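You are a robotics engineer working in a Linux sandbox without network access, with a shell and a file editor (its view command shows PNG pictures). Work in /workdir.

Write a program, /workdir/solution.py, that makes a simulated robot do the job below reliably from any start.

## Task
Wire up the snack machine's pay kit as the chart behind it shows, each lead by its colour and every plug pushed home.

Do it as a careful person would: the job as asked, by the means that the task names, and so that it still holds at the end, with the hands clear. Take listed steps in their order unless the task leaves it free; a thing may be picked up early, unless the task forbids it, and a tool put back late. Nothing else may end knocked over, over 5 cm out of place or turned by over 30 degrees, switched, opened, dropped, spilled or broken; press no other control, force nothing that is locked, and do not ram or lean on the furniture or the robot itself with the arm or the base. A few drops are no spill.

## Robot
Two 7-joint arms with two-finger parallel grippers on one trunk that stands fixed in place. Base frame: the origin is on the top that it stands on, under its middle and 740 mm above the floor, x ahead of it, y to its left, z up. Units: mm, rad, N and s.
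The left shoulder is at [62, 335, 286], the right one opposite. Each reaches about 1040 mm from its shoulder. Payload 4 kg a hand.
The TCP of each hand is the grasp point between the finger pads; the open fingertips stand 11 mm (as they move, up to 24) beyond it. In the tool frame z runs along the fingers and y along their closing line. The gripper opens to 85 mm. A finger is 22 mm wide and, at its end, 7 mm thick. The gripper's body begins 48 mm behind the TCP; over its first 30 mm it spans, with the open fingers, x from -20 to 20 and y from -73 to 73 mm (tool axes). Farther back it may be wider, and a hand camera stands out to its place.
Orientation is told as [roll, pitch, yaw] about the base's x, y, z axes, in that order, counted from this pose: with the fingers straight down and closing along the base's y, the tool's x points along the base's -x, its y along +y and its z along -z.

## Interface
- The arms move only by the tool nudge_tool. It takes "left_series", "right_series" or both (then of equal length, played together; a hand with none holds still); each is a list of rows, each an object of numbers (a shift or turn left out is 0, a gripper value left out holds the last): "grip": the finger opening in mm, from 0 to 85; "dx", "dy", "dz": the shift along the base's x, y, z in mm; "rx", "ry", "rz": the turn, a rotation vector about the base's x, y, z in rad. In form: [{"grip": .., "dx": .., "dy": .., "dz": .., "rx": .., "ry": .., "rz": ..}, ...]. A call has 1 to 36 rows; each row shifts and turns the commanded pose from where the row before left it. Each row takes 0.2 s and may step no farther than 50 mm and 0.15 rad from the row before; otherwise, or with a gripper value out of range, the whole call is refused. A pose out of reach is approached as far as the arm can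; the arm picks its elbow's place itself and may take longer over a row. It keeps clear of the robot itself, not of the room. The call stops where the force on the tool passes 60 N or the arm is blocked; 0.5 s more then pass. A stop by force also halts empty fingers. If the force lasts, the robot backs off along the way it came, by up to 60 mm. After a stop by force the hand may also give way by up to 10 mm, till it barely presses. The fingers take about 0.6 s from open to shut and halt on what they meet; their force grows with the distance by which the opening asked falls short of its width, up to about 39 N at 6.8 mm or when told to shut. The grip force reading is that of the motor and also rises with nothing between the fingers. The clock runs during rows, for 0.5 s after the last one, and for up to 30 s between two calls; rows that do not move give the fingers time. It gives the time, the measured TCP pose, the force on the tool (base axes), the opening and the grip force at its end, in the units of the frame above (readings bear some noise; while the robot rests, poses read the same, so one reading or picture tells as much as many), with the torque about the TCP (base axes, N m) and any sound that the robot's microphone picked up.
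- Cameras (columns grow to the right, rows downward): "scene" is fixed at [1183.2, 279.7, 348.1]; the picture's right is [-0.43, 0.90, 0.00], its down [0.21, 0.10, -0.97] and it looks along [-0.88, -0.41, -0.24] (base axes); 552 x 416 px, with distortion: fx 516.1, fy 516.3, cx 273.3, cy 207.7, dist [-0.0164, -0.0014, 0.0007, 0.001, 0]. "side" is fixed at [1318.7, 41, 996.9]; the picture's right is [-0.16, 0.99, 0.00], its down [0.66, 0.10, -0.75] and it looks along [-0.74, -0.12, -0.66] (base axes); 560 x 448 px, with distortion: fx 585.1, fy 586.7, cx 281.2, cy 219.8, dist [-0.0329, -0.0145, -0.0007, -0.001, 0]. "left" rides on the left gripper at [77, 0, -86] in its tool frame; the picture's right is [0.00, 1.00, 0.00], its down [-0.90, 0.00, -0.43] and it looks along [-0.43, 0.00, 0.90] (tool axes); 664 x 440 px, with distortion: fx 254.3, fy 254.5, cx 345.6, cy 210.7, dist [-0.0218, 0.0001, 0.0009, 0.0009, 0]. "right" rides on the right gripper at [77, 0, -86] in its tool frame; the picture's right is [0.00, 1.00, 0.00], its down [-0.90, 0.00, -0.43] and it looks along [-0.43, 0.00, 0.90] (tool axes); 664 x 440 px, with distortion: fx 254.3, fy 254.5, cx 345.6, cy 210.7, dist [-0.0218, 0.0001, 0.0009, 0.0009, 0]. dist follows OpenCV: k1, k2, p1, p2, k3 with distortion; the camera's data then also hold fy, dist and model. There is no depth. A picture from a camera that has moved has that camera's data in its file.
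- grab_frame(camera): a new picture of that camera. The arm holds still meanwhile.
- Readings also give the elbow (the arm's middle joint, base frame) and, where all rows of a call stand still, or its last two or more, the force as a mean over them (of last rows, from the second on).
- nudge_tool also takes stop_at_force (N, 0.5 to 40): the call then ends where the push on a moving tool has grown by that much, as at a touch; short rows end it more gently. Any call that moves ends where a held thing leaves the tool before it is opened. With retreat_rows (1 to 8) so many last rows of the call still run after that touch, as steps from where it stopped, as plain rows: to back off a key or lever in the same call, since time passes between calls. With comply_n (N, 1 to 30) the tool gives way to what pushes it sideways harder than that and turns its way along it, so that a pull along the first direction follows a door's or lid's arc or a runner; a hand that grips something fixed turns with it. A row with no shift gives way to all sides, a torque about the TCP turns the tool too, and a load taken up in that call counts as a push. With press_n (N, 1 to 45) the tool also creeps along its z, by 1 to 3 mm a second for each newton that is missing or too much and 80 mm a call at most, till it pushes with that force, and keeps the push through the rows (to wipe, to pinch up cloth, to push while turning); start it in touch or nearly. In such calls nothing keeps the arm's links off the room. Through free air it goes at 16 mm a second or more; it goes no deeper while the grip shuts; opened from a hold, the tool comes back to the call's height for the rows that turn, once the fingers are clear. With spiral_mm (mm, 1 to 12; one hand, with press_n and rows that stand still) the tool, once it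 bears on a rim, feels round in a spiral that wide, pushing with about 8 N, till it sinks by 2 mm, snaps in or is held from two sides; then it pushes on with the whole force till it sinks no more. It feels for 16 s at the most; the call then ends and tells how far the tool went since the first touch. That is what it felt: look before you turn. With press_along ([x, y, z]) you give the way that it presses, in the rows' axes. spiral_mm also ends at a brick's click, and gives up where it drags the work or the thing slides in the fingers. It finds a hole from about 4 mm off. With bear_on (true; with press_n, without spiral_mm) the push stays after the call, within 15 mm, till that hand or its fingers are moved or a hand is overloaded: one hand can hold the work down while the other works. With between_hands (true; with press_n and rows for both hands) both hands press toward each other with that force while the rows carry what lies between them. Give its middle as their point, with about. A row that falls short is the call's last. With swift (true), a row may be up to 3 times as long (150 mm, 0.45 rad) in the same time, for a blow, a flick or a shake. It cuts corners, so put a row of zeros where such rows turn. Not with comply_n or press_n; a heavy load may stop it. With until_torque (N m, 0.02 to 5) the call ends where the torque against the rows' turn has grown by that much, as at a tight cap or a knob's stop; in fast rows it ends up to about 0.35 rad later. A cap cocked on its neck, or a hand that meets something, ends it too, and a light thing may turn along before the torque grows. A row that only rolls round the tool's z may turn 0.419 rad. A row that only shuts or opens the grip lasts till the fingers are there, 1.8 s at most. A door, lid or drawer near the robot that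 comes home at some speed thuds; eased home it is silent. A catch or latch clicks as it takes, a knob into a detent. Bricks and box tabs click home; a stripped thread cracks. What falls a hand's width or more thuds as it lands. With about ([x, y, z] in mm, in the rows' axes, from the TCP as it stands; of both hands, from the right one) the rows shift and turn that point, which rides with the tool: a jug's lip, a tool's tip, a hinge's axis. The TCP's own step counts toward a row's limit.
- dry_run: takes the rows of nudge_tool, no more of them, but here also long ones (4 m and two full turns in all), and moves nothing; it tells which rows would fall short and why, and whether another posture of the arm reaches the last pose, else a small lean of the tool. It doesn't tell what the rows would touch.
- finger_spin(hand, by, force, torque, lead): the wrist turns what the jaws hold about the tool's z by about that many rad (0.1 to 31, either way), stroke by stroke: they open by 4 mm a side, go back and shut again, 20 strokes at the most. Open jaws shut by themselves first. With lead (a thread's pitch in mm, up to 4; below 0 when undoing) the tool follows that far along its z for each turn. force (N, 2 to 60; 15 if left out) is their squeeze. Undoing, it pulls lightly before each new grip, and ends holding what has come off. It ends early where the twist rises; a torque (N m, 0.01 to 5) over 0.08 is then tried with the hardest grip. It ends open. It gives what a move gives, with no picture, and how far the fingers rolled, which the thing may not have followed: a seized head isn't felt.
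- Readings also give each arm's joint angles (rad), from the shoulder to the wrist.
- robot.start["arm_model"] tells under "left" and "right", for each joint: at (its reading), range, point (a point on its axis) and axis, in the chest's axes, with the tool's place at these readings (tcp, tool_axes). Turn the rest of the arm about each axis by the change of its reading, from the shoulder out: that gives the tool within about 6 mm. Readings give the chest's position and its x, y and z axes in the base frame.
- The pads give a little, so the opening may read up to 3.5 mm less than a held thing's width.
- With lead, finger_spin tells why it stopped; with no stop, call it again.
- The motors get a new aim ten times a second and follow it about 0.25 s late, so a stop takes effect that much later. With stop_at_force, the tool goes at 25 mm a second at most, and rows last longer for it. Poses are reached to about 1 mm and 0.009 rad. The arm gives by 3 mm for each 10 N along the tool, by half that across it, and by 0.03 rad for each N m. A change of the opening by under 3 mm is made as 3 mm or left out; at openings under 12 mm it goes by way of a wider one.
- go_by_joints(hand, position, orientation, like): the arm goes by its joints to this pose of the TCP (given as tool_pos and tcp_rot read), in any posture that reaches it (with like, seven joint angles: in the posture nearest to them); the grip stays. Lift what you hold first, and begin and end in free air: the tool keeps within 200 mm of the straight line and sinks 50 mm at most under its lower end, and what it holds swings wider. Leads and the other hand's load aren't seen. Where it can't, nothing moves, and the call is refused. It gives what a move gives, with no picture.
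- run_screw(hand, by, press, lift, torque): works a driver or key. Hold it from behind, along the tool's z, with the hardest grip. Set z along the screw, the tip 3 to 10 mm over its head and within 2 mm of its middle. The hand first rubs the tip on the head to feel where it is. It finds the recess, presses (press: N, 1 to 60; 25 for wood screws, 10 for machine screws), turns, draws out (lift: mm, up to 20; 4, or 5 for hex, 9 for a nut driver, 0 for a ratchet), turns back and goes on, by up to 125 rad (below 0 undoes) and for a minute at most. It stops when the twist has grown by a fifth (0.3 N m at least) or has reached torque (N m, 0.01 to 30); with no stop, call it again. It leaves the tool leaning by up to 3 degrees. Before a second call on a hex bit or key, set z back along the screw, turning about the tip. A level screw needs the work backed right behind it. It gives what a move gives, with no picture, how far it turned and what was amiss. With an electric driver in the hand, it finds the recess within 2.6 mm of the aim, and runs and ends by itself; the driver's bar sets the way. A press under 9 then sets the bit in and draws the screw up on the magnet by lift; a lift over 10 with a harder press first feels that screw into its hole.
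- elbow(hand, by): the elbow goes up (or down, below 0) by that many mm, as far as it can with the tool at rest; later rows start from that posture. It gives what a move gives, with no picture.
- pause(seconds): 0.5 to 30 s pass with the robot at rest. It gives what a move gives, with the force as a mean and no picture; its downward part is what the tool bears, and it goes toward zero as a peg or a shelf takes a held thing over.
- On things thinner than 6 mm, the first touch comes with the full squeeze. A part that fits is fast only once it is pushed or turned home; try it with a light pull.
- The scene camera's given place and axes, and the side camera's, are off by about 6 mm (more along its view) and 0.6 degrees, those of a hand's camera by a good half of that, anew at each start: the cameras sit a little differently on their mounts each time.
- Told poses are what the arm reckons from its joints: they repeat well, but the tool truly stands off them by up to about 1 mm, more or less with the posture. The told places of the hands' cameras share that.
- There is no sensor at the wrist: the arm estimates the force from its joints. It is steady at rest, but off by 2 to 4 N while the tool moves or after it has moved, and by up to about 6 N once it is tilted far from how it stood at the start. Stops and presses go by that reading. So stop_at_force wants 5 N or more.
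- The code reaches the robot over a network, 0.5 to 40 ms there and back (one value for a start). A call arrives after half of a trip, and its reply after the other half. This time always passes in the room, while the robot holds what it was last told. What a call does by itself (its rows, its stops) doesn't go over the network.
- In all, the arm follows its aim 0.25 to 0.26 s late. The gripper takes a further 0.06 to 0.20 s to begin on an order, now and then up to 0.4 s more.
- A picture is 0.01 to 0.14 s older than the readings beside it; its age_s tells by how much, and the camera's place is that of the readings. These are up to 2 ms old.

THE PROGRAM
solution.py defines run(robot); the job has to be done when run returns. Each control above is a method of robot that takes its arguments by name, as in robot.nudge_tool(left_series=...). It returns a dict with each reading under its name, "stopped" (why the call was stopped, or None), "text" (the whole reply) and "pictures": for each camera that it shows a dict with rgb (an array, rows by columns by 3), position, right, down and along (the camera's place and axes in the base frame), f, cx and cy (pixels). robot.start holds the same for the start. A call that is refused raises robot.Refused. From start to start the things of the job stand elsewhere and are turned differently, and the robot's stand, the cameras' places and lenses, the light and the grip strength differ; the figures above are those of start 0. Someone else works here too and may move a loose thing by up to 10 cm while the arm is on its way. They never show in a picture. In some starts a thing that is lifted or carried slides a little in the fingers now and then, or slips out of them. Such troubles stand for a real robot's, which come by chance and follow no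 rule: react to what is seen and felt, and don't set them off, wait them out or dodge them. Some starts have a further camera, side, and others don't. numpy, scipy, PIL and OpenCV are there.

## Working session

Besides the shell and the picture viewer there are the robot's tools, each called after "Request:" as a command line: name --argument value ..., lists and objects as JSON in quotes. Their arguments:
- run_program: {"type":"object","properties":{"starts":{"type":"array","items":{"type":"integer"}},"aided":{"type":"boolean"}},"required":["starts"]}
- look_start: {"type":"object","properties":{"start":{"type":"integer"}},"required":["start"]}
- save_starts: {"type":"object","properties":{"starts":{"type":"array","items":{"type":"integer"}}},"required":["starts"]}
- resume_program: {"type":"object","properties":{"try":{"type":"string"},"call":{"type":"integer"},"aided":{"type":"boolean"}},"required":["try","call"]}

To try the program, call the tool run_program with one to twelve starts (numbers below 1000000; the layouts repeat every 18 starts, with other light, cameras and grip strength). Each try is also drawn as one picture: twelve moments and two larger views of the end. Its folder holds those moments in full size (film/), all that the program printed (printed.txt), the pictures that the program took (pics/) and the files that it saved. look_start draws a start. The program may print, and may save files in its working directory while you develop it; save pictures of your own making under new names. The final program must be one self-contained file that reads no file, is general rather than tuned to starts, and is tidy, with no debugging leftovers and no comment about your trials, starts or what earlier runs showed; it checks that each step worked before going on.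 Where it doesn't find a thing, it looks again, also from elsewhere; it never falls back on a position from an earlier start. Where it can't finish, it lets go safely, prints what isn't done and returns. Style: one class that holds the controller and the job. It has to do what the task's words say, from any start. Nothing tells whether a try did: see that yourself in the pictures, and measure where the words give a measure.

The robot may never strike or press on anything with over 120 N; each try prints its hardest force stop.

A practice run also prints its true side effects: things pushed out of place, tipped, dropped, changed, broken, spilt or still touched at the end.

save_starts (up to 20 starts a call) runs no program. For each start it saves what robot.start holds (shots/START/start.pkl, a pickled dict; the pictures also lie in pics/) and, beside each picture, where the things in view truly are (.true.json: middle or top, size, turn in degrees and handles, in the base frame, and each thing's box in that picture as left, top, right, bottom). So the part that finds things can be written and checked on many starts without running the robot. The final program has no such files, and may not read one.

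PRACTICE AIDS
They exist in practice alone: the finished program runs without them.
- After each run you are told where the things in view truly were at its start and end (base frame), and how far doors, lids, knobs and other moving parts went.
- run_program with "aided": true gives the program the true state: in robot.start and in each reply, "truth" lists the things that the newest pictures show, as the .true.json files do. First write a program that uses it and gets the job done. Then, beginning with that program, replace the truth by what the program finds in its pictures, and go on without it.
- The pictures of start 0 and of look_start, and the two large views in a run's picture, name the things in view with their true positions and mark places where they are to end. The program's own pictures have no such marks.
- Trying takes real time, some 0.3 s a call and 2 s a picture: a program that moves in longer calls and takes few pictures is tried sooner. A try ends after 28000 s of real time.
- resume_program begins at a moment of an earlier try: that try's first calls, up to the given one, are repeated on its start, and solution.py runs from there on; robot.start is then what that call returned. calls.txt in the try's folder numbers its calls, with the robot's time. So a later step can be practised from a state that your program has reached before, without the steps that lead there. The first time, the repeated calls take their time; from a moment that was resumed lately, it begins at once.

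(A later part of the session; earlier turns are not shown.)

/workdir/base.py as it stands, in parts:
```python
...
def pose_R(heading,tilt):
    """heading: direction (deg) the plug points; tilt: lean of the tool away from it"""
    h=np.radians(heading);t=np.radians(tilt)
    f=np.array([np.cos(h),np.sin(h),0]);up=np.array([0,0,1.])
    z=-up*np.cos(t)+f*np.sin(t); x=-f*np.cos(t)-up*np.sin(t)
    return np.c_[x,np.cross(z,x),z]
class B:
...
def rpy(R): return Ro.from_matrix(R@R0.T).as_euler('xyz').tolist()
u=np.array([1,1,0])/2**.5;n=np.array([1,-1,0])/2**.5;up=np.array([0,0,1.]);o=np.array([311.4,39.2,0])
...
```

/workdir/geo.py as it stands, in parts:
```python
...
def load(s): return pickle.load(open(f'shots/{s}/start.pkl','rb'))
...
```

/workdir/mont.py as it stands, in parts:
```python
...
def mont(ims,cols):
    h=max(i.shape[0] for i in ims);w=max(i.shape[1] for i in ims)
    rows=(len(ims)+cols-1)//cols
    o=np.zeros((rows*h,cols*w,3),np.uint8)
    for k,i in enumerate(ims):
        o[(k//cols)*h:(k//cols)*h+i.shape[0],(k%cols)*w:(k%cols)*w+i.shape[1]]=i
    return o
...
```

```bash
cd /workdir; cat kitfind.py; echo ------; cat reach.py; echo ------; cat fit.py; echo -----; cat ih.py; cat mont.py
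```

```text
from geo import *
import time
BOXES=[(-345,-275,45,135,(.75,.75,.76)),(-229,-151,66,82,(.2,.2,.2)),(-108,108,60,92,(.38,.42,.46)),(157,223,75,147,(.9,.85,.7)),(272,347,36,127,(.18,.18,.18))]
def model():
    P=[];C=[]
    def add(us,ns,zs,c):
        for a in np.atleast_1d(us):
            for b in np.atleast_1d(ns):
                for z in np.atleast_1d(zs): P.append((a,b,z));C.append(c)
    T=(.78,.77,.74)
    for u0,u1,d,h,c in BOXES:
        us=np.linspace(u0+7,u1-7,max(4,int((u1-u0)/25)))
        add(us,0,np.linspace(7,h-7,4),c)
        add(us,[-8,-d+8],h,c)
        add(us,[14,40],0,T)
    us=np.linspace(-62,62,7)
    for z in (161,211,260,310):
        add(us,-147,z-17,T)
    for z,c in zip((310,260,211,161),[(.7,.15,.12),(.85,.72,.15),(.15,.5,.2),(.15,.3,.7)]):
        add(us,-147,z,c)
    add(np.linspace(-200,200,9),-147,[135,420],T)
    return np.array(P,float),np.array(C)
MP,MC=model()
def feats(c):
    c=np.asarray(c,np.float32);s=c.sum(-1)+0.1
    return np.stack([np.log(s)*0.5,2*(c[...,0]-c[...,1])/s*2,2*(c[...,0]+c[...,1]-2*c[...,2])/s],-1)
def place(poses,P):
    a=poses[:,2:3];c,s=np.cos(a),np.sin(a)
    return np.stack([poses[:,:1]+P[:,0]*c+P[:,1]*s,poses[:,1:2]+P[:,0]*s-P[:,1]*c,P[:,2]+0*c],-1)
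def score(p,F,poses):
    uv=proj(p,place(poses,MP)).astype(np.float32)
    h,w=F.shape[:2]
    ok=((uv[...,0]>0)&(uv[...,0]<w-1)&(uv[...,1]>0)&(uv[...,1]<h-1))[...,None]
    v=cv2.remap(F,uv[...,0],uv[...,1],cv2.INTER_LINEAR)
    m=feats(MC)[None];k=ok.sum(1,keepdims=True)+1e-6
    a=(v-(v*ok).sum(1,keepdims=True)/k)*ok;b=(m-(m*ok).sum(1,keepdims=True)/k)*ok
    sc=(a*b).sum((1,2))/np.sqrt((a*a).sum((1,2))*(b*b).sum((1,2))+1e-9)*np.sqrt(k[:,0,0]/len(MP))
    front=(p['position'][0]-poses[:,0])*np.sin(poses[:,2])-(p['position'][1]-poses[:,1])*np.cos(poses[:,2])>0
    return sc*front
def grid(xs,ys,ts): return np.stack(np.meshgrid(xs,ys,ts),-1).reshape(-1,3)
def find(pics):
    def total(poses,blur):
        s=0
        for p in pics:
            F=cv2.GaussianBlur(feats(p['rgb']/255.),(0,0),blur)
            s=s+np.concatenate([score(p,F,poses[i:i+4000]) for i in range(0,len(poses),4000)])
        return s/len(pics)
    G=grid(np.arange(100,701,25),np.arange(-300,401,25),np.radians(np.arange(0,360,7.5)))
    s=total(G,4);best=G[np.argsort(-s)[:8]]
    for st,bl in ((10,2.5),(4,1.5),(1.5,1)):
        r=np.arange(-2,3)
        G=(best[:,None]+grid(r*st,r*st,r*st/250)).reshape(-1,3);s=total(G,bl)
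        best=G.reshape(len(best),-1,3)[np.arange(len(best)),s.reshape(len(best),-1).argmax(1)]
    i=s.argmax();return G[i],s[i]
if __name__=='__main__':
    from mont import mont
    ims=[];out={}
    for s in range(18):
        d=load(s);t=time.time()
        a,sa=find([d['pictures']['scene']]);b,sb=find([d['pictures']['side']])
        print(s,np.round([a[0],a[1],np.degrees(a[2]),sa],2),np.round([b[0],b[1],np.degrees(b[2]),sb],2),round(time.time()-t,1))
        out[s]=(a+b)/2
        u=np.array([np.cos(b[2]),np.sin(b[2]),0]);o=np.array([b[0],b[1],0]);up=np.array([0,0,1.])
        im=warp(d['pictures']['side'],o-370*u+150*up,u,-up,740,160)[:,:,::-1].copy()
        for k in (-310,-190,-75,-25,25,75,190,310): cv2.line(im,(k+370,125),(k+370,135),(0,255,255),1)
        cv2.putText(im,str(s),(5,25),0,0.7,(0,255,255),2);ims.append(im)
    cv2.imwrite('v/a.png',mont(ims,2));pickle.dump(out,open('kits.pkl','wb'))
------
from geo import *
from base import pose_R
import json
class Arm:
    def __init__(s,m,chest):
        s.at=np.array(m['at']);s.pt=np.array(m['point'])+chest;s.ax=np.array(m['axis']);s.ax/=np.linalg.norm(s.ax,axis=1)[:,None]
        s.tcp=np.array(m['tcp'])+chest;s.R=np.array(m['tool_axes']).T;s.lim=np.array(m['range'])
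    def fk(s,q):
        R=np.eye(3);t=np.zeros(3);P=[];A=[]
        for i in range(7):
            P.append(R@s.pt[i]+t);A.append(R@s.ax[i])
            r=cv2.Rodrigues(s.ax[i]*(q[i]-s.at[i]))[0]
            t=t+R@(s.pt[i]-r@s.pt[i]);R=R@r
        return R@s.tcp+t,R@s.R,np.array(P),np.array(A)
    def ik(s,p,R,q,elbow=None,it=60):
        q=q.copy()
        for k in range(it):
            p0,R0,P,A=s.fk(q)
            e=np.r_[(p-p0)/300,cv2.Rodrigues(R@R0.T)[0].ravel()]
            J=np.r_[np.cross(A,p0-P).T/300,A.T]
            if elbow is not None and k<it*0.6:
                Je=np.zeros((3,7));Je[:,:3]=np.cross(A[:3],P[3]-P[:3]).T/300
                J=np.r_[J,0.3*Je];e=np.r_[e,0.3*(elbow-P[3])/300]
            elif np.abs(e).max()<1e-4: break
            d=J.T@np.linalg.solve(J@J.T+1e-3*np.eye(len(e)),e)
            d*=min(1,0.4/np.abs(d).max())
            q=np.clip(q+d,s.lim[:,0]+0.03,s.lim[:,1]-0.03)
        p0,R0,P,A=s.fk(q)
        return q,np.linalg.norm(p-p0)+300*np.linalg.norm(cv2.Rodrigues(R@R0.T)[0]),P
from kitfind import BOXES
def clear(P,kit,hand):
    pts=np.concatenate([np.linspace(P[i],P[j],12) for i,j in((1,3),(3,5),(5,6))])
    a=kit[2];u=np.array([np.cos(a),np.sin(a),0]);n=np.array([u[1],-u[0],0]);d=pts-np.r_[kit[:2],0]
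    K=np.c_[d@u,d@n,d[:,2]]
    bx=[((-210,-152,0),(210,-144,430))]+[((b[0],-b[2],0),(b[1],0,b[3])) for b in BOXES]
    c=min(np.linalg.norm(np.maximum(0,np.maximum(lo-K,K-hi)),axis=1).min() for lo,hi in map(np.array,bx))
    c=min(c,np.hypot(pts[:,0],pts[:,1]).min()-25,pts[:,2].min())
    return c-45
def best(arm,p,R,kit,hand):
    S=arm.pt[1];W=p-309.5*R[:,2];d=W-S;L=np.linalg.norm(d);d/=L
    if L>733: return None,L
    a=(420.8**2-314.3**2+L*L)/(2*L);r=np.sqrt(max(420.8**2-a*a,0))
    e1=np.array([0,0,1.])-d*d[2];e1/=np.linalg.norm(e1);e2=np.cross(e1,d)
    out=[]
    for sw in range(-90,91,15):
        E=S+a*d+r*(np.cos(np.radians(sw))*e1+np.sin(np.radians(sw))*e2)
        for sg in (1,-1):
            az=np.arctan2(E[1]-S[1],E[0]-S[0]);q=arm.at.copy()
            q[:]=[-az,0.7,0,1.3,0,1.4,0] if hand=='left' else [az,.7,0,1.3,0,1.4,0]
            if hand=='right': q[0]=az*np.sign(arm.ax[0][2])
            q,err,P=arm.ik(p,R,q,E)
            if err<1 and np.linalg.norm(P[3]-E)<40: out.append((round(clear(P,kit,hand)),sw,np.round(q,2)))
            break
    return out,L
if __name__=='__main__':
    d=load(0)
    arms={h:Arm(d['arm_model'][h],np.array(d['chest position'])) for h in('left','right')}
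    for kit in (np.array([310,40,np.pi/4]),np.array([450,175,np.pi/4])):
        print('kit',kit)
        u=np.array([1,1,0])/2**.5;n=np.array([1,-1,0])/2**.5
        for su in (-310,-190,-75,75,190,310):
            for h in arms:
                line=f'{su:5d} {h:5s}'
                for t in (0,15,30):
                    R=pose_R(135,t);p=np.r_[kit[:2],36]+su*u+n*15-R[:,2]*20
                    o,L=best(arms[h],p,R,kit,h)
                    ok=[x for x in (o or []) if x[0]>5]
                    line+=f' | t{t} L{L:4.0f} '+(f'clr{max(x[0] for x in ok):4d} sw{ok[0][1]:4d}..{ok[-1][1]:3d}' if ok else ('      --          ' if not o else f'clr{max(x[0] for x in o):4d}           '))
                print(line)
------
from geo import *
up=np.array([0,0,1.])
SHAPE={'red':(6.5,None),'green':(13,9),'yellow':(13,9),'blue':(13,5)}
SOCK=[(-310,'yellow',.6),(-190,'red',.1),(-75,'red',.3),(-25,'green',.3),(25,'blue',.3),(75,'yellow',.3),(190,'green',.7),(310,'blue',.12)]
def socket_match(p,c,u,shape,face,pad,s=4):
    w,h=shape;hw,hh=w/2+3,(h or w)/2+3
    nw,nh=int(hw*s),int(hh*s)
    a,b=np.meshgrid(np.arange(-nw,nw+1)/s,np.arange(-nh,nh+1)/s)
    d=np.hypot(a,b)-w/2 if h is None else np.maximum(np.abs(a)-w/2,np.abs(b)-h/2)
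    T=face+(.5-face)*np.clip(.5-(d-1)*s,0,1)+(.1-.5)*np.clip(.5-d*s,0,1)
    q=proj(p,np.array([c,c+u,c+up]));sx,sy=[0.8*s/np.linalg.norm(q[i]-q[0]) for i in(1,2)]
    T=cv2.GaussianBlur(T.astype(np.float32),(0,0),sx,sigmaY=sy,borderType=cv2.BORDER_REPLICATE)
    k=int(pad*s)
    g=warp(p,c-(nw+k)/s*u+(nh+k)/s*up,u/s,-up/s,2*(nw+k)+1,2*(nh+k)+1).astype(np.float32).min(2)
    r=cv2.matchTemplate(g,T,cv2.TM_CCOEFF_NORMED);j,i=np.unravel_index(r[1:-1,1:-1].argmax(),(2*k-1,2*k-1));i+=1;j+=1
    di=(r[j,i+1]-r[j,i-1])/2/max(1e-6,2*r[j,i]-r[j,i+1]-r[j,i-1]);dj=(r[j+1,i]-r[j-1,i])/2/max(1e-6,2*r[j,i]-r[j+1,i]-r[j-1,i])
    return c+(i+np.clip(di,-1,1)-k)/s*u-(j+np.clip(dj,-1,1)-k)/s*up,r[j,i]
def hue(rgb,col):
    r,g,b=np.moveaxis(rgb.astype(np.float32),-1,0)
    return {'red':r-np.maximum(g,b),'green':g-np.maximum(r,b),'blue':b-np.maximum(r,g),'yellow':np.minimum(r,g)-b}[col]
D=np.array([[np.cos(a)*np.cos(b),np.sin(a)*np.cos(b),np.sin(b)] for a in np.linspace(0,np.pi/2,4) for b in np.linspace(0,np.pi/2,4)])
SG=np.array([[i,j,k] for i in(-1,1) for j in(-1,1) for k in(-1,1)])
def body(dim):
    L,W,H,r=dim[:4];return (SG[:,None]*(np.array([L,W,H])/2-r+r*D)).reshape(-1,3)
def boot(dim):
    a=np.linspace(0,2*np.pi,16,endpoint=False)
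    return np.concatenate([np.c_[0*a+x,r*np.cos(a),r*np.sin(a)] for x,r in((-dim[0]/2,dim[5]),(-dim[0]/2-dim[4],dim[6]))])
def outline(p,R,t,dim,step=2.):
    out=[];hulls=[]
    parts=[body(dim),boot(dim)]
    for X in parts:
        uv=proj(p,X@R.T+t).astype(np.float32);i=cv2.convexHull(uv,returnPoints=False).ravel();hulls.append((i,uv[i]))
    off=0
    for k,(i,uv) in enumerate(hulls):
        e=np.roll(uv,-1,0)-uv;L=np.linalg.norm(e,axis=1);c=np.r_[0,np.cumsum(L)]
        s=np.arange(step/2,c[-1],step);j=np.searchsorted(c,s)-1;f=(s-c[j])/L[j]
        q=uv[j]+f[:,None]*e[j];nr=np.c_[e[j,1],-e[j,0]]/L[j,None]
        ok=np.array([cv2.pointPolygonTest(hulls[1-k][1],(float(a),float(b)),True)<-2.5 for a,b in q])
        if k==1: ok&=L[j]>0.8*L.max()
        out.append((i[j][ok]+off,np.roll(i,-1)[j][ok]+off,f[ok],q[ok],nr[ok]));off+=len(parts[k])
    return [np.concatenate(x) for x in zip(*out)]
def edges(C,q,nr,rng):
    s=np.arange(-rng-1,rng+1.01,.5);P=(q[:,None]+s[None,:,None]*nr[:,None]).astype(np.float32)
    v=cv2.remap(C,P[...,0],P[...,1],cv2.INTER_CUBIC);g=v[:,:-2]-v[:,2:]
    j=g[:,1:-1].argmax(1)+1;i=np.arange(len(q));a,b,c=g[i,j-1],g[i,j],g[i,j+1]
    d=s[j+1]+.5*np.clip((c-a)/2/np.maximum(1e-6,2*b-a-c),-1,1)
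    return q+d[:,None]*nr,b
DIM=np.array([27.55,16.86,14.67,1.86,14,4.69,2.3])
def fit_plug(p,col,pose,x0,sig,rngs=(5,3,2,2)):
    C=hue(p['rgb'],col);X=np.r_[body(DIM),boot(DIM)];x=np.array(x0,float);sig=np.array(sig,float)
    for rng in rngs:
        a,b,f,q,nr=outline(p,*pose(x),DIM);q,g=edges(C,q,nr,rng);Y=X[a]*(1-f[:,None])+X[b]*f[:,None]
        def res(x):
            R,t=pose(x);return ((proj(p,Y@R.T+t)-q)*nr).sum(1)
        for k in range(3):
            r=res(x);J=np.stack([(res(x+e*1e-2)-r)*100 for e in np.eye(len(x))],1)
            w=np.clip(g/np.median(g),0,1)**2/(1+(r/(rng/4))**2)/0.4**2
            H=J.T@(J*w[:,None])+np.diag(sig**-2.)
            x=x-np.linalg.solve(H,J.T@(w*r)+(x-x0)/sig**2)
    r=res(x);return x,np.mean(np.abs(r)<0.7),np.sqrt(np.diag(np.linalg.inv(H)))
def inhand(p,tilt):
    h=p['cam'];T=toolR(p['read'][h+'_tcp_rot']);c=np.array(p['read'][h+'_tool_pos'])
    def pose(x):
        t=np.radians(tilt+x[2]);f=np.array([-np.cos(t),0,np.sin(t)]);v=np.array([-np.sin(t),0,-np.cos(t)])
        return T@np.c_[f,np.cross(v,f),v]@Ro.from_euler('z',x[4],degrees=True).as_matrix(),c+T@np.array([x[0],x[3],x[1]])
    return pose
-----
from fit import *
import sys
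def fixed(p,x):
    R=toolR(p['read'][p['cam']+'_tcp_rot']);q=dict(p)
    q['position']=np.array(p['position'])+R@x[:3]
    W=Ro.from_rotvec(R@x[3:6]/100).as_matrix()
    for k,v in zip(('right','down','along'),camR(p)): q[k]=W@v
    return q
np.set_printoptions(precision=2,suppress=True,linewidth=150)
x=pickle.load(open('ba2.pkl','rb'))[0]
if __name__=='__main__':
  for run in sys.argv[1:]:
    for p in pickle.load(open(f'runs/{run}_start0/shots.pkl','rb')):
        q=fixed(p,x);print(run,p['tag'],*fit_plug(q,'green',inhand(q,20),[0,22,0,0,0],[5,5,10,2,2]),np.degrees(np.arcsin(np.hypot(*toolR(p['read']['right_tcp_rot'])[:2,2]))).round(2))
import pickle,cv2,numpy as np,sys
def mont(ims,cols):
    h=max(i.shape[0] for i in ims);w=max(i.shape[1] for i in ims)
    rows=(len(ims)+cols-1)//cols
    o=np.zeros((rows*h,cols*w,3),np.uint8)
    for k,i in enumerate(ims):
        o[(k//cols)*h:(k//cols)*h+i.shape[0],(k%cols)*w:(k%cols)*w+i.shape[1]]=i
    return o
if __name__=='__main__':
  for cam in ['scene','left','right','side']:
    for part in range(2):
        ims=[]
        for s in range(part*9,part*9+9):
            d=pickle.load(open(f'shots/{s}/start.pkl','rb'))
            im=d['pictures'][cam]['rgb'][:,:,::-1].copy()
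            cv2.putText(im,str(s),(5,25),0,0.9,(0,255,255),2)
            ims.append(im)
        cv2.imwrite(f'v/m_{cam}{part}.png',mont(ims,3))
```

View /workdir/start0/pics/000_side.png

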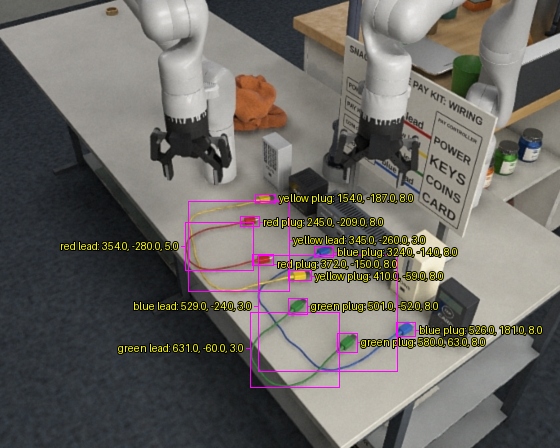

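```bash
cd /workdir; ls runs/* | head -80; python3 -c "
import pickle,numpy as np,cv2
from mont import mont
S=pickle.load(open('runs/004_start0/shots.pkl','rb'))
for p in S: print(p['tag'],p['cam'],p['read']['right_tool_pos'],p['read']['right_tcp_rot'])
cv2.imwrite('v/a.png',mont([p['rgb'][:,:,::-1] for p in S[:12:3]],2))
d=pickle.load(open('shots/0/start.pkl','rb'))
print(d['arm_model'])
"; cat shots/0/pics/*side.true.json 2>/dev/null | head -60; ls shots/0 shots/0/pics
```

```text
runs/002_start0:
calls.txt
film
film.png
pics
printed.txt
shots.pkl
solution.py

runs/003_start0:
calls.txt
film
film.png
pics
printed.txt
shots.pkl
solution.py

runs/004_start0:
calls.txt
film
film.png
pics
printed.txt
shots.pkl
solution.py

runs/005_start0:
calls.txt
film
film.png
pics
printed.txt
shots.pkl
solution.py

runs/006_start0:
calls.txt
film
film.png
pics
printed.txt
shots.pkl
solution.py

runs/007_start0:
calls.txt
film
film.png
printed.txt
solution.py
face right [396.3, -45.3, 149.2] [0.008, -0.524, 2.353]
face right [346.6, 3.9, 70.1] [-0.005, -0.785, 2.354]
face right [304.0, -38.5, 70.1] [0.002, -0.787, 2.356]
face right [389.5, 46.4, 70.0] [0.003, -0.787, 2.356]
face right [340.6, -31.5, 70.6] [-0.012, -0.784, 2.883]
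face right [381.5, 10.5, 69.4] [0.007, -0.784, 1.838]
face right [354.1, -2.9, 70.6] [0.0, -0.265, 2.353]
face right [374.3, -24.1, 89.2] [-0.002, -0.002, 2.356]
face right [247.5, -110.6, 70.9] [-0.002, -0.784, 2.36]
face right [208.8, -126.3, 69.5] [0.0, -0.783, 2.351]
face right [206.0, -152.4, 79.5] [0.007, -0.785, 2.883]
face right [445.5, 89.4, 70.1] [0.0, -0.785, 2.353]
face right [466.5, 123.8, 69.8] [0.0, -0.785, 2.355]
face right [481.7, 109.5, 70.9] [-0.007, -0.789, 1.834]
plug right [490.0, -41.0, 59.6] [0.002, -0.264, 2.356]
plug right [500.3, -41.5, 49.5] [0.002, -0.605, 1.568]
plug right [491.4, -52.1, 49.0] [-0.002, -0.609, -3.14]
plug right [400.4, -48.5, 60.6] [-0.003, -0.263, 2.356]
plug right [409.6, -48.6, 50.6] [0.002, -0.613, 1.573]
plug right [400.8, -59.0, 50.1] [-0.002, -0.616, 3.138]
plug right [361.8, -140.7, 60.1] [0.0, -0.258, 2.356]
plug right [371.5, -138.8, 50.1] [-0.003, -0.611, 1.58]
plug right [363.2, -150.7, 49.7] [0.0, -0.611, 3.139]
plug right [331.0, -21.7, 60.4] [0.003, -0.267, 2.349]
plug right [323.4, -23.5, 49.9] [-0.002, -0.605, 1.579]
plug right [334.5, -14.9, 49.9] [-0.002, -0.609, 3.138]
 scene [482.8, 136.3, 55.6] [0.0, -0.004, 2.354]
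 scene [472.3, 147.4, 56.3] [0.0, -0.176, 2.36]
 scene [459.0, 160.6, 55.1] [0.002, -0.347, 2.349]
 scene [382.8, -313.6, 249.0] [0.002, 0.0, 2.356]
{'left': {'at': [0.35168, 0.40143, -0.3447, 1.27549, 0.13352, 1.48632, 2.45865], 'range': [[-3.05433, 3.05433], [-2.19911, 2.19911], [-3.05433, 3.05433], [0.03491, 2.53073], [-3.05433, 3.05433], [-2.04204, 2.04204], [-3.05433, 3.05433]], 'point': [[60.0, 330.0, -128.3], [61.9, 335.0, 0.0], [141.2, 312.7, 193.7], [214.5, 279.5, 388.2], [371.8, 143.6, 371.5], [453.6, 76.9, 362.6], [453.6, 76.8, 195.2]], 'axis': [[0.0, 0.0, -1.0], [0.3444, 0.9388, 0.0], [0.3668, -0.1346, 0.9205], [0.6162, 0.7765, -0.132], [0.7736, -0.6281, -0.084], [0.6304, 0.7763, 0.0006], [0.0006, 0.0003, -1.0]], 'slides': [False, False, False, False, False, False, False], 'tcp': [453.7, 76.9, 53.1], 'tool_axes': [[-1.0, -0.0008, -0.0006], [-0.0008, 1.0, 0.0003], [0.0006, 0.0003, -1.0]]}, 'right': {'at': [-0.57107, 0.52814, -1.21754, 1.45491, 0.49271, 1.49505, 2.50612], 'range': [[-3.05433, 3.05433], [-2.19911, 2.19911], [-3.05433, 3.05433], [0.03491, 2.53073], [-3.05433, 3.05433], [-2.04204, 2.04204], [-3.05433, 3.05433]], 'point': [[60.0, -330.0, -128.3], [57.1, -334.5, 0.0], [142.8, -397.2, 181.8], [228.9, -449.8, 366.5], [393.0, -321.7, 354.3], [477.9, -258.9, 346.5], [478.0, -258.3, 179.1]], 'axis': [[0.0, 0.0, 1.0], [0.5405, 0.8414, 0.0], [-0.4239, 0.2723, -0.8638], [-0.4949, 0.7291, 0.4728], [-0.8025, -0.5922, 0.0732], [-0.5937, 0.8047, 0.0011], [-0.0014, -0.0024, 1.0]], 'slides': [False, False, False, False, False, False, False], 'tcp': [478.2, -258.0, 37.0], 'tool_axes': [[-1.0, -0.0002, -0.0014], [-0.0002, 1.0, 0.0024], [0.0014, 0.0024, -1.0]]}}
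{"time_s": 0.0, "things": [{"name": "red lead", "centre": [354.0, -280.0, 5.0], "corners": [[328.0, -340.0, 6.0], [420.0, -295.0, 6.0], [382.0, -171.0, 8.0], [255.0, -229.0, 8.0]], "top_z": 8.0, "box": [185, 222, 253, 270]}, {"name": "red plug", "centre": [245.0, -209.0, 8.0], "size": [17.0, 15.0, 50.0], "yaw": 25.0, "tilt": 90, "foot_top_z": [0.0, 15.0], "box": [240, 216, 259, 226]}, {"name": "red plug", "centre": [372.0, -150.0, 8.0], "size": [17.0, 15.0, 50.0], "yaw": 24.0, "tilt": 90, "foot_top_z": [0.0, 15.0], "box": [252, 254, 273, 265]}, {"name": "yellow lead", "centre": [345.0, -260.0, 3.0], "corners": [[254.0, -358.0, 2.0], [474.0, -232.0, 2.0], [419.0, -81.0, 8.0], [165.0, -208.0, 8.0]], "top_z": 8.0, "box": [188, 201, 289, 291]}, {"name": "yellow plug", "centre": [154.0, -187.0, 8.0], "size": [17.0, 15.0, 53.0], "yaw": 28.0, "tilt": 90, "foot_top_z": [0.0, 15.0], "box": [255, 194, 275, 203]}, {"name": "yellow plug", "centre": [410.0, -59.0, 8.0], "size": [17.0, 15.0, 53.0], "yaw": 23.0, "tilt": 89, "foot_top_z": [0.0, 16.0], "box": [288, 270, 311, 280]}, {"name": "green lead", "centre": [631.0, -60.0, 3.0], "corners": [[521.0, -66.0, 8.0], [630.0, -128.0, 0.0], [696.0, -44.0, 2.0], [600.0, 49.0, 8.0]], "top_z": 8.0, "box": [250, 312, 339, 387]}, {"name": "green plug", "centre": [580.0, 63.0, 8.0], "size": [17.0, 15.0, 53.0], "yaw": 53.0, "tilt": 89, "foot_top_z": [0.0, 16.0], "box": [337, 333, 357, 352]}, {"name": "green plug", "centre": [501.0, -52.0, 8.0], "size": [17.0, 15.0, 53.0], "yaw": 55.0, "tilt": 89, "foot_top_z": [0.0, 16.0], "box": [288, 298, 307, 314]}, {"name": "blue lead", "centre": [529.0, -24.0, 3.0], "corners": [[340.0, -30.0, 8.0], [472.0, -142.0, 2.0], [647.0, 29.0, 2.0], [541.0, 165.0, 8.0]], "top_z": 8.0, "box": [258, 255, 397, 371]}, {"name":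 "blue plug", "centre": [526.0, 181.0, 8.0], "size": [17.0, 15.0, 49.0], "yaw": 44.0, "tilt": 90, "foot_top_z": [0.0, 15.0], "box": [396, 322, 415, 336]}, {"name": "blue plug", "centre": [324.0, -14.0, 8.0], "size": [17.0, 15.0, 49.0], "yaw": 42.0, "tilt": 90, "foot_top_z": [0.0, 15.0], "box": [314, 246, 333, 257]}]}shots/0:
pics
start.pkl

shots/0/pics:
000_left.json
000_left.png
000_left.true.json
000_right.json
000_right.png
000_right.true.json
000_scene.json
000_scene.png
000_scene.true.json
000_side.json
000_side.png
000_side.true.json
```

View /workdir/v/a.png

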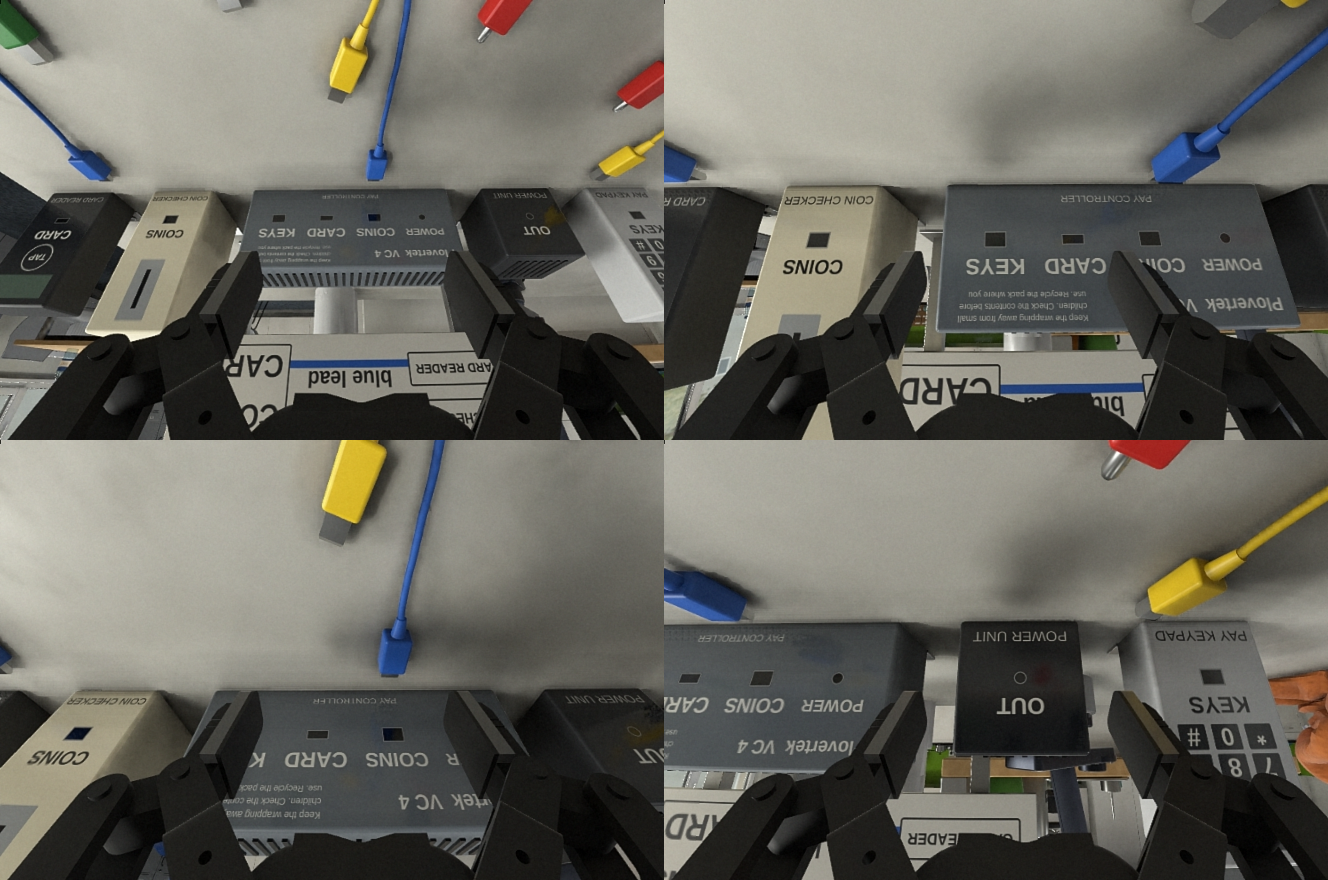

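```bash
cd /workdir; python3 -c "
import pickle,numpy as np,cv2
from mont import mont
S=pickle.load(open('runs/005_start0/shots.pkl','rb'))
for p in S: print(p['tag'],p['cam'],p['read']['right_tool_pos'],p['read']['right_tcp_rot'],p['read']['right_gripper_width'])
cv2.imwrite('v/b.png',mont([p['rgb'][:,:,::-1] for p in [S[i] for i in (0,1,3,4,7,9)]],2))
"
python3 - <<'E'
import json,pickle,numpy as np
kits=pickle.load(open('/workdir/kits.pkl','rb'))
for s in range(18):
    k=kits[s];u=np.array([np.cos(k[2]),np.sin(k[2])]);n=np.array([u[1],-u[0]])
    T={}
    for c in ('side','scene','left','right'):
        for t in json.load(open(f'/workdir/shots/{s}/pics/000_{c}.true.json'))['things']:
            if 'plug' in t['name']: T[(t['name'][0],)+tuple(t['centre'][:2])]=t['yaw']
    print(s,np.round([k[0],k[1],np.degrees(k[2])]),' '.join(f"{c}({x:.0f},{y:.0f},{a-45:.0f})" for (c,x,y),a in sorted(T.items())))
E
```

```text
pre right [508.3, -56.2, 29.0] [0.004, -0.347, 2.529] 31.5
shut right [508.3, -56.2, 28.9] [0.004, -0.347, 2.529] 16.7
lift right [507.6, -56.6, 88.2] [-0.002, -0.345, 2.531] 16.7
front40 right [336.2, -24.8, 59.9] [-0.002, -0.349, 2.358] 16.7
front25 right [326.1, -14.3, 60.2] [0.007, -0.353, 2.355] 16.7
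front16 right [319.5, -7.6, 59.9] [-0.002, -0.349, 2.358] 16.7
in right [312.2, 0.3, 61.3] [0.002, -0.346, 2.353] 16.7
home right [308.0, 4.3, 61.6] [0.0, -0.328, 2.344] 16.7
open right [308.2, 4.1, 61.7] [0.0, -0.328, 2.346] 29.6
away right [309.1, 2.2, 116.5] [0.0, -0.345, 2.36] 29.6
0 [282.  42.  44.] b(324,-14,-3) b(526,181,-1) g(501,-52,10) g(580,63,8) r(245,-209,-20) r(372,-150,-21) y(154,-187,-17) y(410,-59,-22)
1 [312.  45.  45.] b(423,-25,6) b(582,210,8) g(470,3,-3) g(572,98,-5) r(183,-219,-17) r(307,-153,-17) y(135,-267,-5) y(350,-88,-5)
2 [308.  52.  44.] b(394,29,-22) b(652,139,-22) g(435,54,-1) g(536,151,-1) r(171,-147,-9) r(285,-65,-9) y(112,-220,-8) y(336,-53,-8)
3 [294.  32.  45.] b(412,-72,10) b(595,140,3) g(371,-23,11) g(449,93,11) r(139,-176,-4) r(244,-84,-4) y(272,-197,-4) y(482,-12,-4)
4 [274.  37.  45.] b(390,6,-9) b(616,172,-9) g(451,26,-13) g(569,101,-13) r(164,-182,-7) r(275,-96,-7) y(234,-300,8) y(404,-77,8)
5 [441. 168.  45.] b(448,140,-3) b(656,328,-3) g(634,95,16) g(701,218,17) r(325,-88,26) r(369,44,26) y(391,-167,13) y(546,76,17)
6 [464. 180.  45.] b(582,102,21) b(696,358,21) g(622,171,14) g(694,291,14) r(440,-114,24) r(490,17,24) y(392,-175,11) y(540,63,13)
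7 [447. 168.  45.] b(579,68,5) b(759,282,5) g(586,185,22) g(641,313,22) r(344,-29,4) r(436,77,4) y(334,-94,3) y(523,112,3)
8 [459. 179.  45.] b(478,159,-8) b(715,306,-16) g(570,91,17) g(637,214,16) r(380,-123,35) r(403,15,35) y(354,-190,26) y(444,75,28)
9 [322.  36.  45.] b(436,-15,-17) b(666,139,-13) g(392,-41,31) g(447,87,26) r(240,-194,31) r(273,-58,31) y(127,-237,8) y(297,-15,8)
10 [499. 146.  21.] b(381,57,-23) b(640,163,-23) g(453,-103,17) g(518,21,17) r(130,-138,-11) r(247,-60,-11) y(189,-284,12) y(341,-49,12)
11 [ 304. -147.   43.] b(442,-78,6) b(617,140,6) g(334,3,11) g(412,120,11) r(185,-210,8) r(269,-98,8) y(104,-224,-12) y(340,-72,-12)
12 [309.  48.  45.] b(452,-19,20) b(572,234,20) g(462,69,18) g(526,194,18) r(162,-182,-10) r(277,-102,-10) y(192,-298,4) y(375,-86,4)
13 [338.  36.  44.] b(410,-50,8) b(579,174,8) g(406,59,-7) g(516,146,-7) r(260,-196,-20) r(389,-141,-19) y(163,-252,11) y(317,-18,11)
14 [308.  29.  47.] b(418,18,-3) b(627,205,-3) g(520,-50,26) g(562,84,26) r(257,-107,11) r(336,8,11) y(199,-265,0) y(399,-68,0)
15 [438. 178.  45.] b(607,53,18) b(735,302,18) g(599,175,-35) g(736,200,-35) r(420,-72,-16) r(543,-6,-17) y(278,-30,-19) y(532,88,-19)
16 [457. 184.  45.] b(571,137,-1) b(772,332,-1) g(585,179,-13) g(704,252,-13) r(460,10,-31) r(597,43,-31) y(328,-155,1) y(524,44,0)
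17 [261. 174.  73.] b(518,149,2) b(711,352,2) g(569,203,-8) g(681,286,-8) r(430,-110,11) r(513,-1,7) y(282,-52,-20) y(544,46,-24)
```

View /workdir/v/b.png

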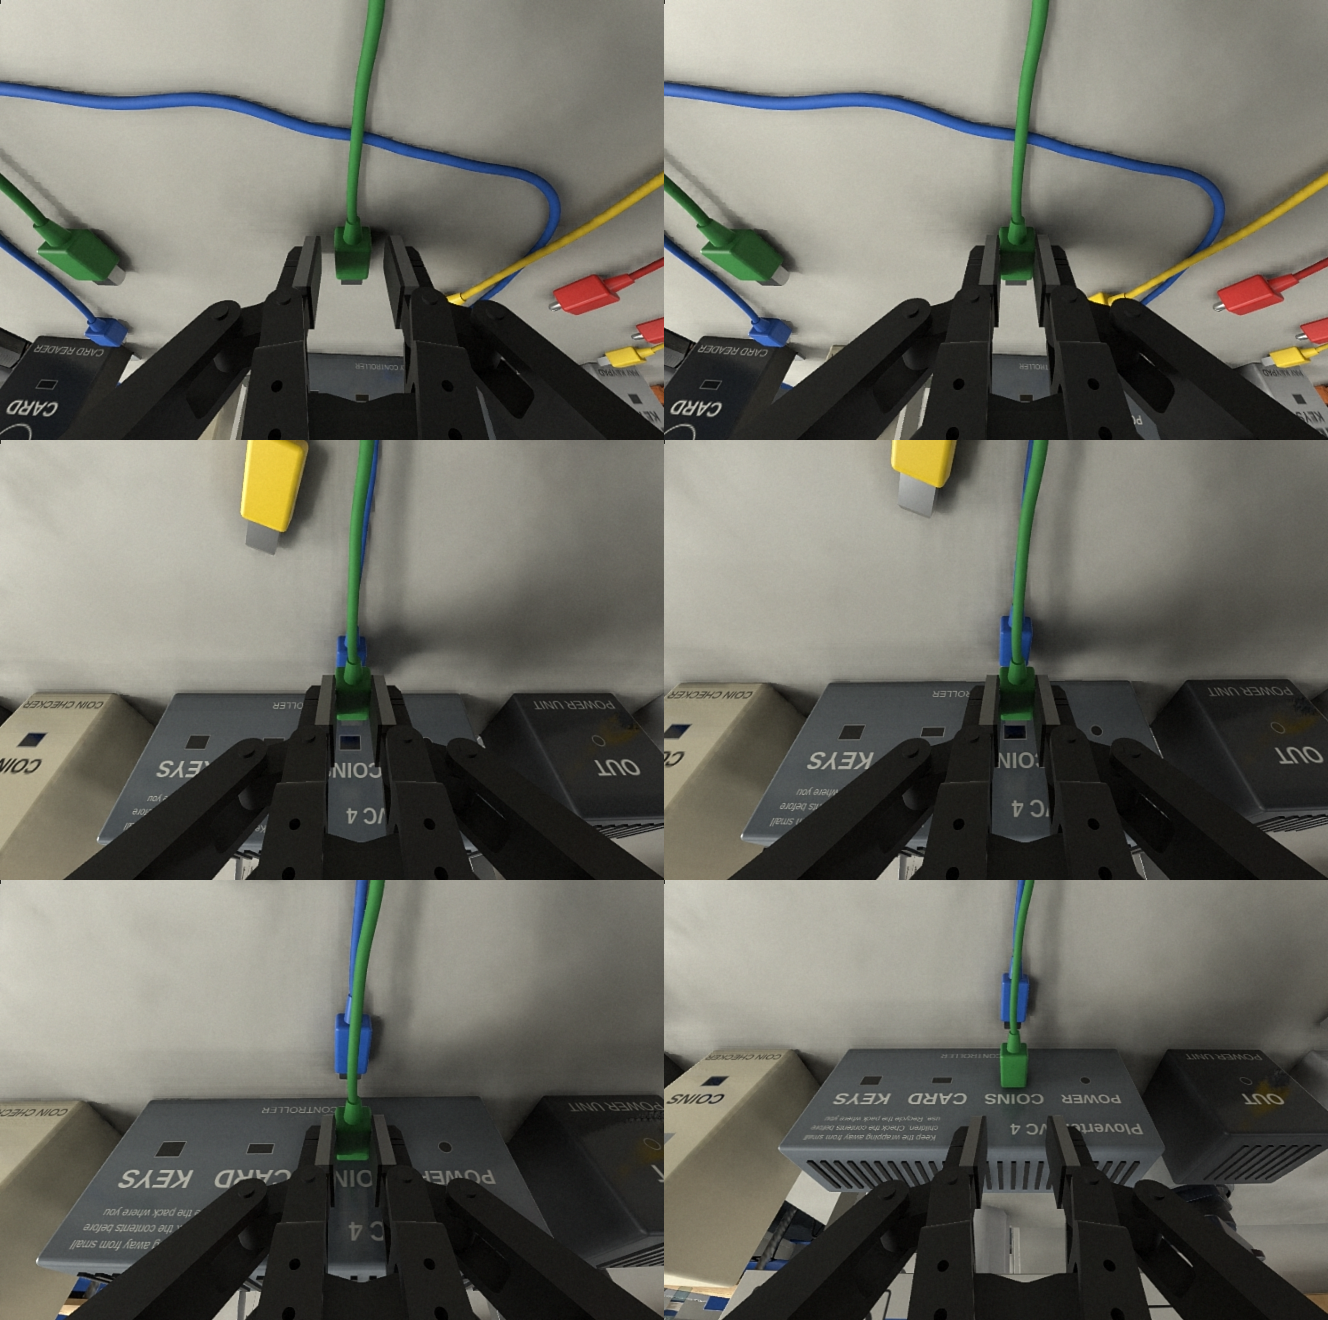

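```bash
cd /workdir; python3 - <<'E'
from geo import *
for s in range(18):
    d=load(s)
    print(s,*[f"{h[0]} {np.round(d[h+'_tool_pos']).astype(int).tolist()} {np.round(d[h+'_tcp_rot'],1).tolist()} {np.round(d[h+'_joint angles'],1).tolist()}" for h in('left','right')],d['chest position'], list(d['pictures']))
E
cat > kin.py <<'E'
class Kin:
    def __init__(s,start):
        s.m={}
        for h in('left','right'):
            m=start['arm_model'][h];c=np.array(start['chest position'])
            pt=np.array(m['point'])+c;ax=np.array(m['axis']);ax/=np.linalg.norm(ax,axis=1)[:,None]
            X=np.zeros((7,4,4));X[:,:3,:3]=np.cross(np.eye(3),ax[:,None]);X[:,:3,3]=np.cross(pt,ax)
            T=np.eye(4);T[:3,:3]=np.array(m['tool_axes']).T;T[:3,3]=np.array(m['tcp'])+c
            s.m[h]=dict(at=np.array(m['at']),pt=pt,ax=ax,X=X,T=T,lim=np.array(m['range']))
    def fk(s,h,q):
        m=s.m[h];a=(q-m['at'])[...,None,None];E=np.eye(4)+np.sin(a)*m['X']+(1-np.cos(a))*(m['X']@m['X'])
        for i in range(1,7):E[...,i,:,:]=E[...,i-1,:,:]@E[...,i,:,:]
        return E[...,6,:,:]@m['T'],(E[...,:3,:3]@m['pt'][...,None])[...,0]+E[...,:3,3],(E[...,:3,:3]@m['ax'][...,None])[...,0]
    def ik(s,h,q,p,R,free=np.ones(7),it=40):
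        q=np.array(q,float)
        for k in range(it):
            T,P,A=s.fk(h,q);e=np.r_[(p-T[:3,3])/300,Ro.from_matrix(R@T[:3,:3].T).as_rotvec()]
            J=np.c_[np.cross(A,T[:3,3]-P)/300,A].T*free
            d=J.T@np.linalg.solve(J@J.T+1e-3*np.eye(6),e);q+=d*min(1,.4/(np.abs(d).max()+1e-9))
        return q
E
cat base.py kin.py > solution.py; cat >> solution.py <<'E'
def run(robot):
    np.set_printoptions(precision=2,suppress=True,linewidth=150)
    b=B(robot);k=Kin(robot.start);h='right'
    p=np.array([480,-330,330.]);R=pose_R(135,10)
    fr=np.array([1,1,0,1,1,1,1.])
    def go(p,q3):
        q=k.ik(h,[0,.3,q3,1.5,0,1.4,-.9],p,R,fr);t=time.time();t0=b.last['time']
        try:b.last=robot.go_by_joints(hand=h,position=p.tolist(),orientation=rpy(R),like=q.tolist())
        except robot.Refused as e: print('refused',e);return
        a=np.array(b.last[h+'_joint angles']);print('want',q,'diff',a-q,'elb',k.fk(h,a)[1][3]-k.fk(h,q)[1][3],round(b.last['time']-t0,1),round(time.time()-t,1))
    for q3 in(-.9,-.6,-.3,0,.3,.6,.6,.9,.7,0):go(p,q3)
    print(b.last['text'][:400])
    for q3 in(-.5,-.4,-.3):go(p+[100,-50,-100],q3)
    for by in(-20,-20,30,30,30,-30):
        t=time.time();b.last=robot.elbow(hand=h,by=by);print(by,b.last[h+'_elbow'],b.last[h+'_joint angles'],b.last[h+'_tool_pos'],round(time.time()-t,1))
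E
```

```text
0 l [454, 77, 339] [0.0, 0.0, 0.0] [0.4, 0.4, -0.3, 1.3, 0.1, 1.5, 2.5] r [478, -258, 323] [0.0, -0.0, 0.0] [-0.6, 0.5, -1.2, 1.5, 0.5, 1.5, 2.5] [0.1, -0.1, 285.9] ['scene', 'right', 'left', 'side']
1 l [367, 84, 328] [0.0, 0.0, 0.0] [0.4, 0.2, -0.3, 1.6, 0.1, 1.4, 2.4] r [447, -309, 306] [0.0, 0.0, 0.0] [-0.8, 0.6, -1.5, 1.6, 0.6, 1.5, 2.4] [0.0, 0.1, 285.5] ['scene', 'right', 'left', 'side']
2 l [539, 69, 324] [-0.0, 0.0, 0.0] [0.3, 0.6, -0.4, 1.0, 0.2, 1.6, 2.5] r [536, -412, 306] [0.0, -0.0, -0.0] [0.4, 0.6, 1.1, 1.3, -0.5, 1.5, -2.5] [-0.0, 0.2, 285.8] ['scene', 'right', 'left', 'side']
3 l [539, 73, 320] [0.0, 0.0, 0.0] [0.3, 0.6, -0.5, 1.0, 0.3, 1.6, 2.5] r [441, -317, 291] [0.0, -0.0, 0.0] [-0.9, 0.7, -1.6, 1.7, 0.7, 1.5, 2.4] [0.0, 0.1, 285.9] ['scene', 'right', 'left', 'side']
4 l [363, 99, 376] [0.0, -0.0, 0.0] [0.3, 0.2, -0.5, 1.4, 0.1, 1.5, 2.4] r [471, -271, 292] [0.0, 0.0, 0.0] [-0.6, 0.6, -1.3, 1.6, 0.5, 1.4, 2.5] [0.0, 0.1, 285.8] ['scene', 'right', 'left', 'side']
5 l [521, 358, 388] [0.0, -0.0, 0.0] [0.6, 0.5, 1.2, 1.2, -0.5, 1.7, -2.7] r [431, -159, 291] [-0.0, 0.0, 0.0] [-0.2, 0.4, -0.8, 1.6, 0.3, 1.3, 2.4] [0.1, -0.1, 285.8] ['scene', 'right', 'left', 'side']
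6 l [524, 343, 387] [-0.0, -0.0, 0.0] [0.4, 0.4, 0.8, 1.2, -0.3, 1.7, -2.9] r [355, -125, 379] [0.0, 0.0, 0.0] [0.3, 0.1, -0.4, 1.5, 0.0, 1.5, 2.5] [-0.0, -0.1, 285.7] ['scene', 'right', 'left', 'side']
7 l [458, 293, 388] [0.0, -0.0, 0.0] [2.3, -0.5, 1.6, 1.4, 0.6, 1.7, 2.5] r [362, -103, 370] [0.0, 0.0, 0.0] [0.4, 0.2, -0.4, 1.5, 0.1, 1.5, 2.4] [-0.0, 0.1, 285.8] ['scene', 'right', 'left', 'side']
8 l [309, 216, 468] [0.0, 0.0, 0.0] [1.5, -0.2, 0.8, 1.4, 0.1, 1.8, 2.5] r [366, -84, 358] [-0.0, 0.0, 0.0] [0.5, 0.2, -0.3, 1.5, 0.1, 1.5, 2.4] [-0.3, 0.1, 285.8] ['scene', 'right', 'left', 'side']
9 l [453, 79, 349] [0.0, 0.0, 0.0] [0.4, 0.4, -0.3, 1.3, 0.1, 1.5, 2.5] r [436, -325, 292] [0.0, 0.0, 0.0] [-0.9, 0.7, -1.6, 1.7, 0.7, 1.5, 2.4] [-0.1, 0.2, 285.7] ['scene', 'right', 'left', 'side']
10 l [438, 139, 314] [0.0, 0.0, 0.0] [-0.0, 0.4, -0.7, 1.5, 0.2, 1.4, 2.5] r [369, -274, 379] [0.0, 0.0, -0.0] [2.0, -0.5, 1.2, 1.7, 0.5, 1.7, 2.3] [0.1, -0.0, 285.8] ['scene', 'right', 'left', 'side']
11 l [445, 116, 335] [0.0, 0.0, 0.0] [0.2, 0.4, -0.5, 1.4, 0.2, 1.4, 2.5] r [462, -286, 289] [0.0, 0.0, 0.0] [-0.7, 0.6, -1.3, 1.6, 0.6, 1.4, 2.5] [0.2, 0.2, 285.9] ['scene', 'right', 'left', 'side']
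12 l [453, 80, 289] [0.0, 0.0, 0.0] [0.3, 0.4, -0.4, 1.4, 0.2, 1.3, 2.4] r [469, -275, 334] [0.0, -0.0, -0.0] [-0.7, 0.5, -1.3, 1.5, 0.5, 1.5, 2.5] [-0.1, -0.1, 285.9] ['scene', 'right', 'left', 'side']
13 l [537, 84, 296] [0.0, 0.0, 0.0] [0.2, 0.6, -0.5, 1.1, 0.3, 1.5, 2.5] r [451, -304, 326] [0.0, -0.0, 0.0] [-0.8, 0.6, -1.5, 1.5, 0.6, 1.5, 2.5] [0.1, 0.0, 285.7] ['scene', 'right', 'left', 'side']
14 l [455, 66, 387] [0.0, 0.0, -0.0] [0.4, 0.4, -0.3, 1.1, 0.1, 1.6, 2.5] r [481, -253, 286] [-0.0, 0.0, 0.0] [-0.5, 0.6, -1.2, 1.5, 0.5, 1.4, 2.5] [0.1, -0.2, 285.9] ['scene', 'right', 'left', 'side']
15 l [594, 422, 353] [0.0, 0.0, 0.0] [0.2, 0.6, 0.8, 0.9, -0.4, 1.7, -2.7] r [359, -112, 367] [0.0, 0.0, 0.0] [0.3, 0.2, -0.4, 1.5, 0.1, 1.5, 2.5] [-0.1, -0.0, 285.8] ['scene', 'right', 'left', 'side']
16 l [411, 206, 288] [-0.0, 0.0, 0.0] [-0.3, 0.3, -0.9, 1.7, 0.2, 1.3, 2.6] r [504, -201, 288] [0.0, 0.0, 0.0] [-0.3, 0.5, -0.9, 1.4, 0.4, 1.4, 2.5] [-0.1, -0.1, 285.7] ['scene', 'right', 'left', 'side']
17 l [400, 227, 372] [0.0, 0.0, 0.0] [-0.3, 0.1, -0.7, 1.5, 0.1, 1.5, 2.8] r [442, -126, 290] [0.0, 0.0, 0.0] [0.1, 0.4, -0.6, 1.5, 0.2, 1.3, 2.4] [-0.0, -0.1, 285.8] ['scene', 'right', 'left', 'side']
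```

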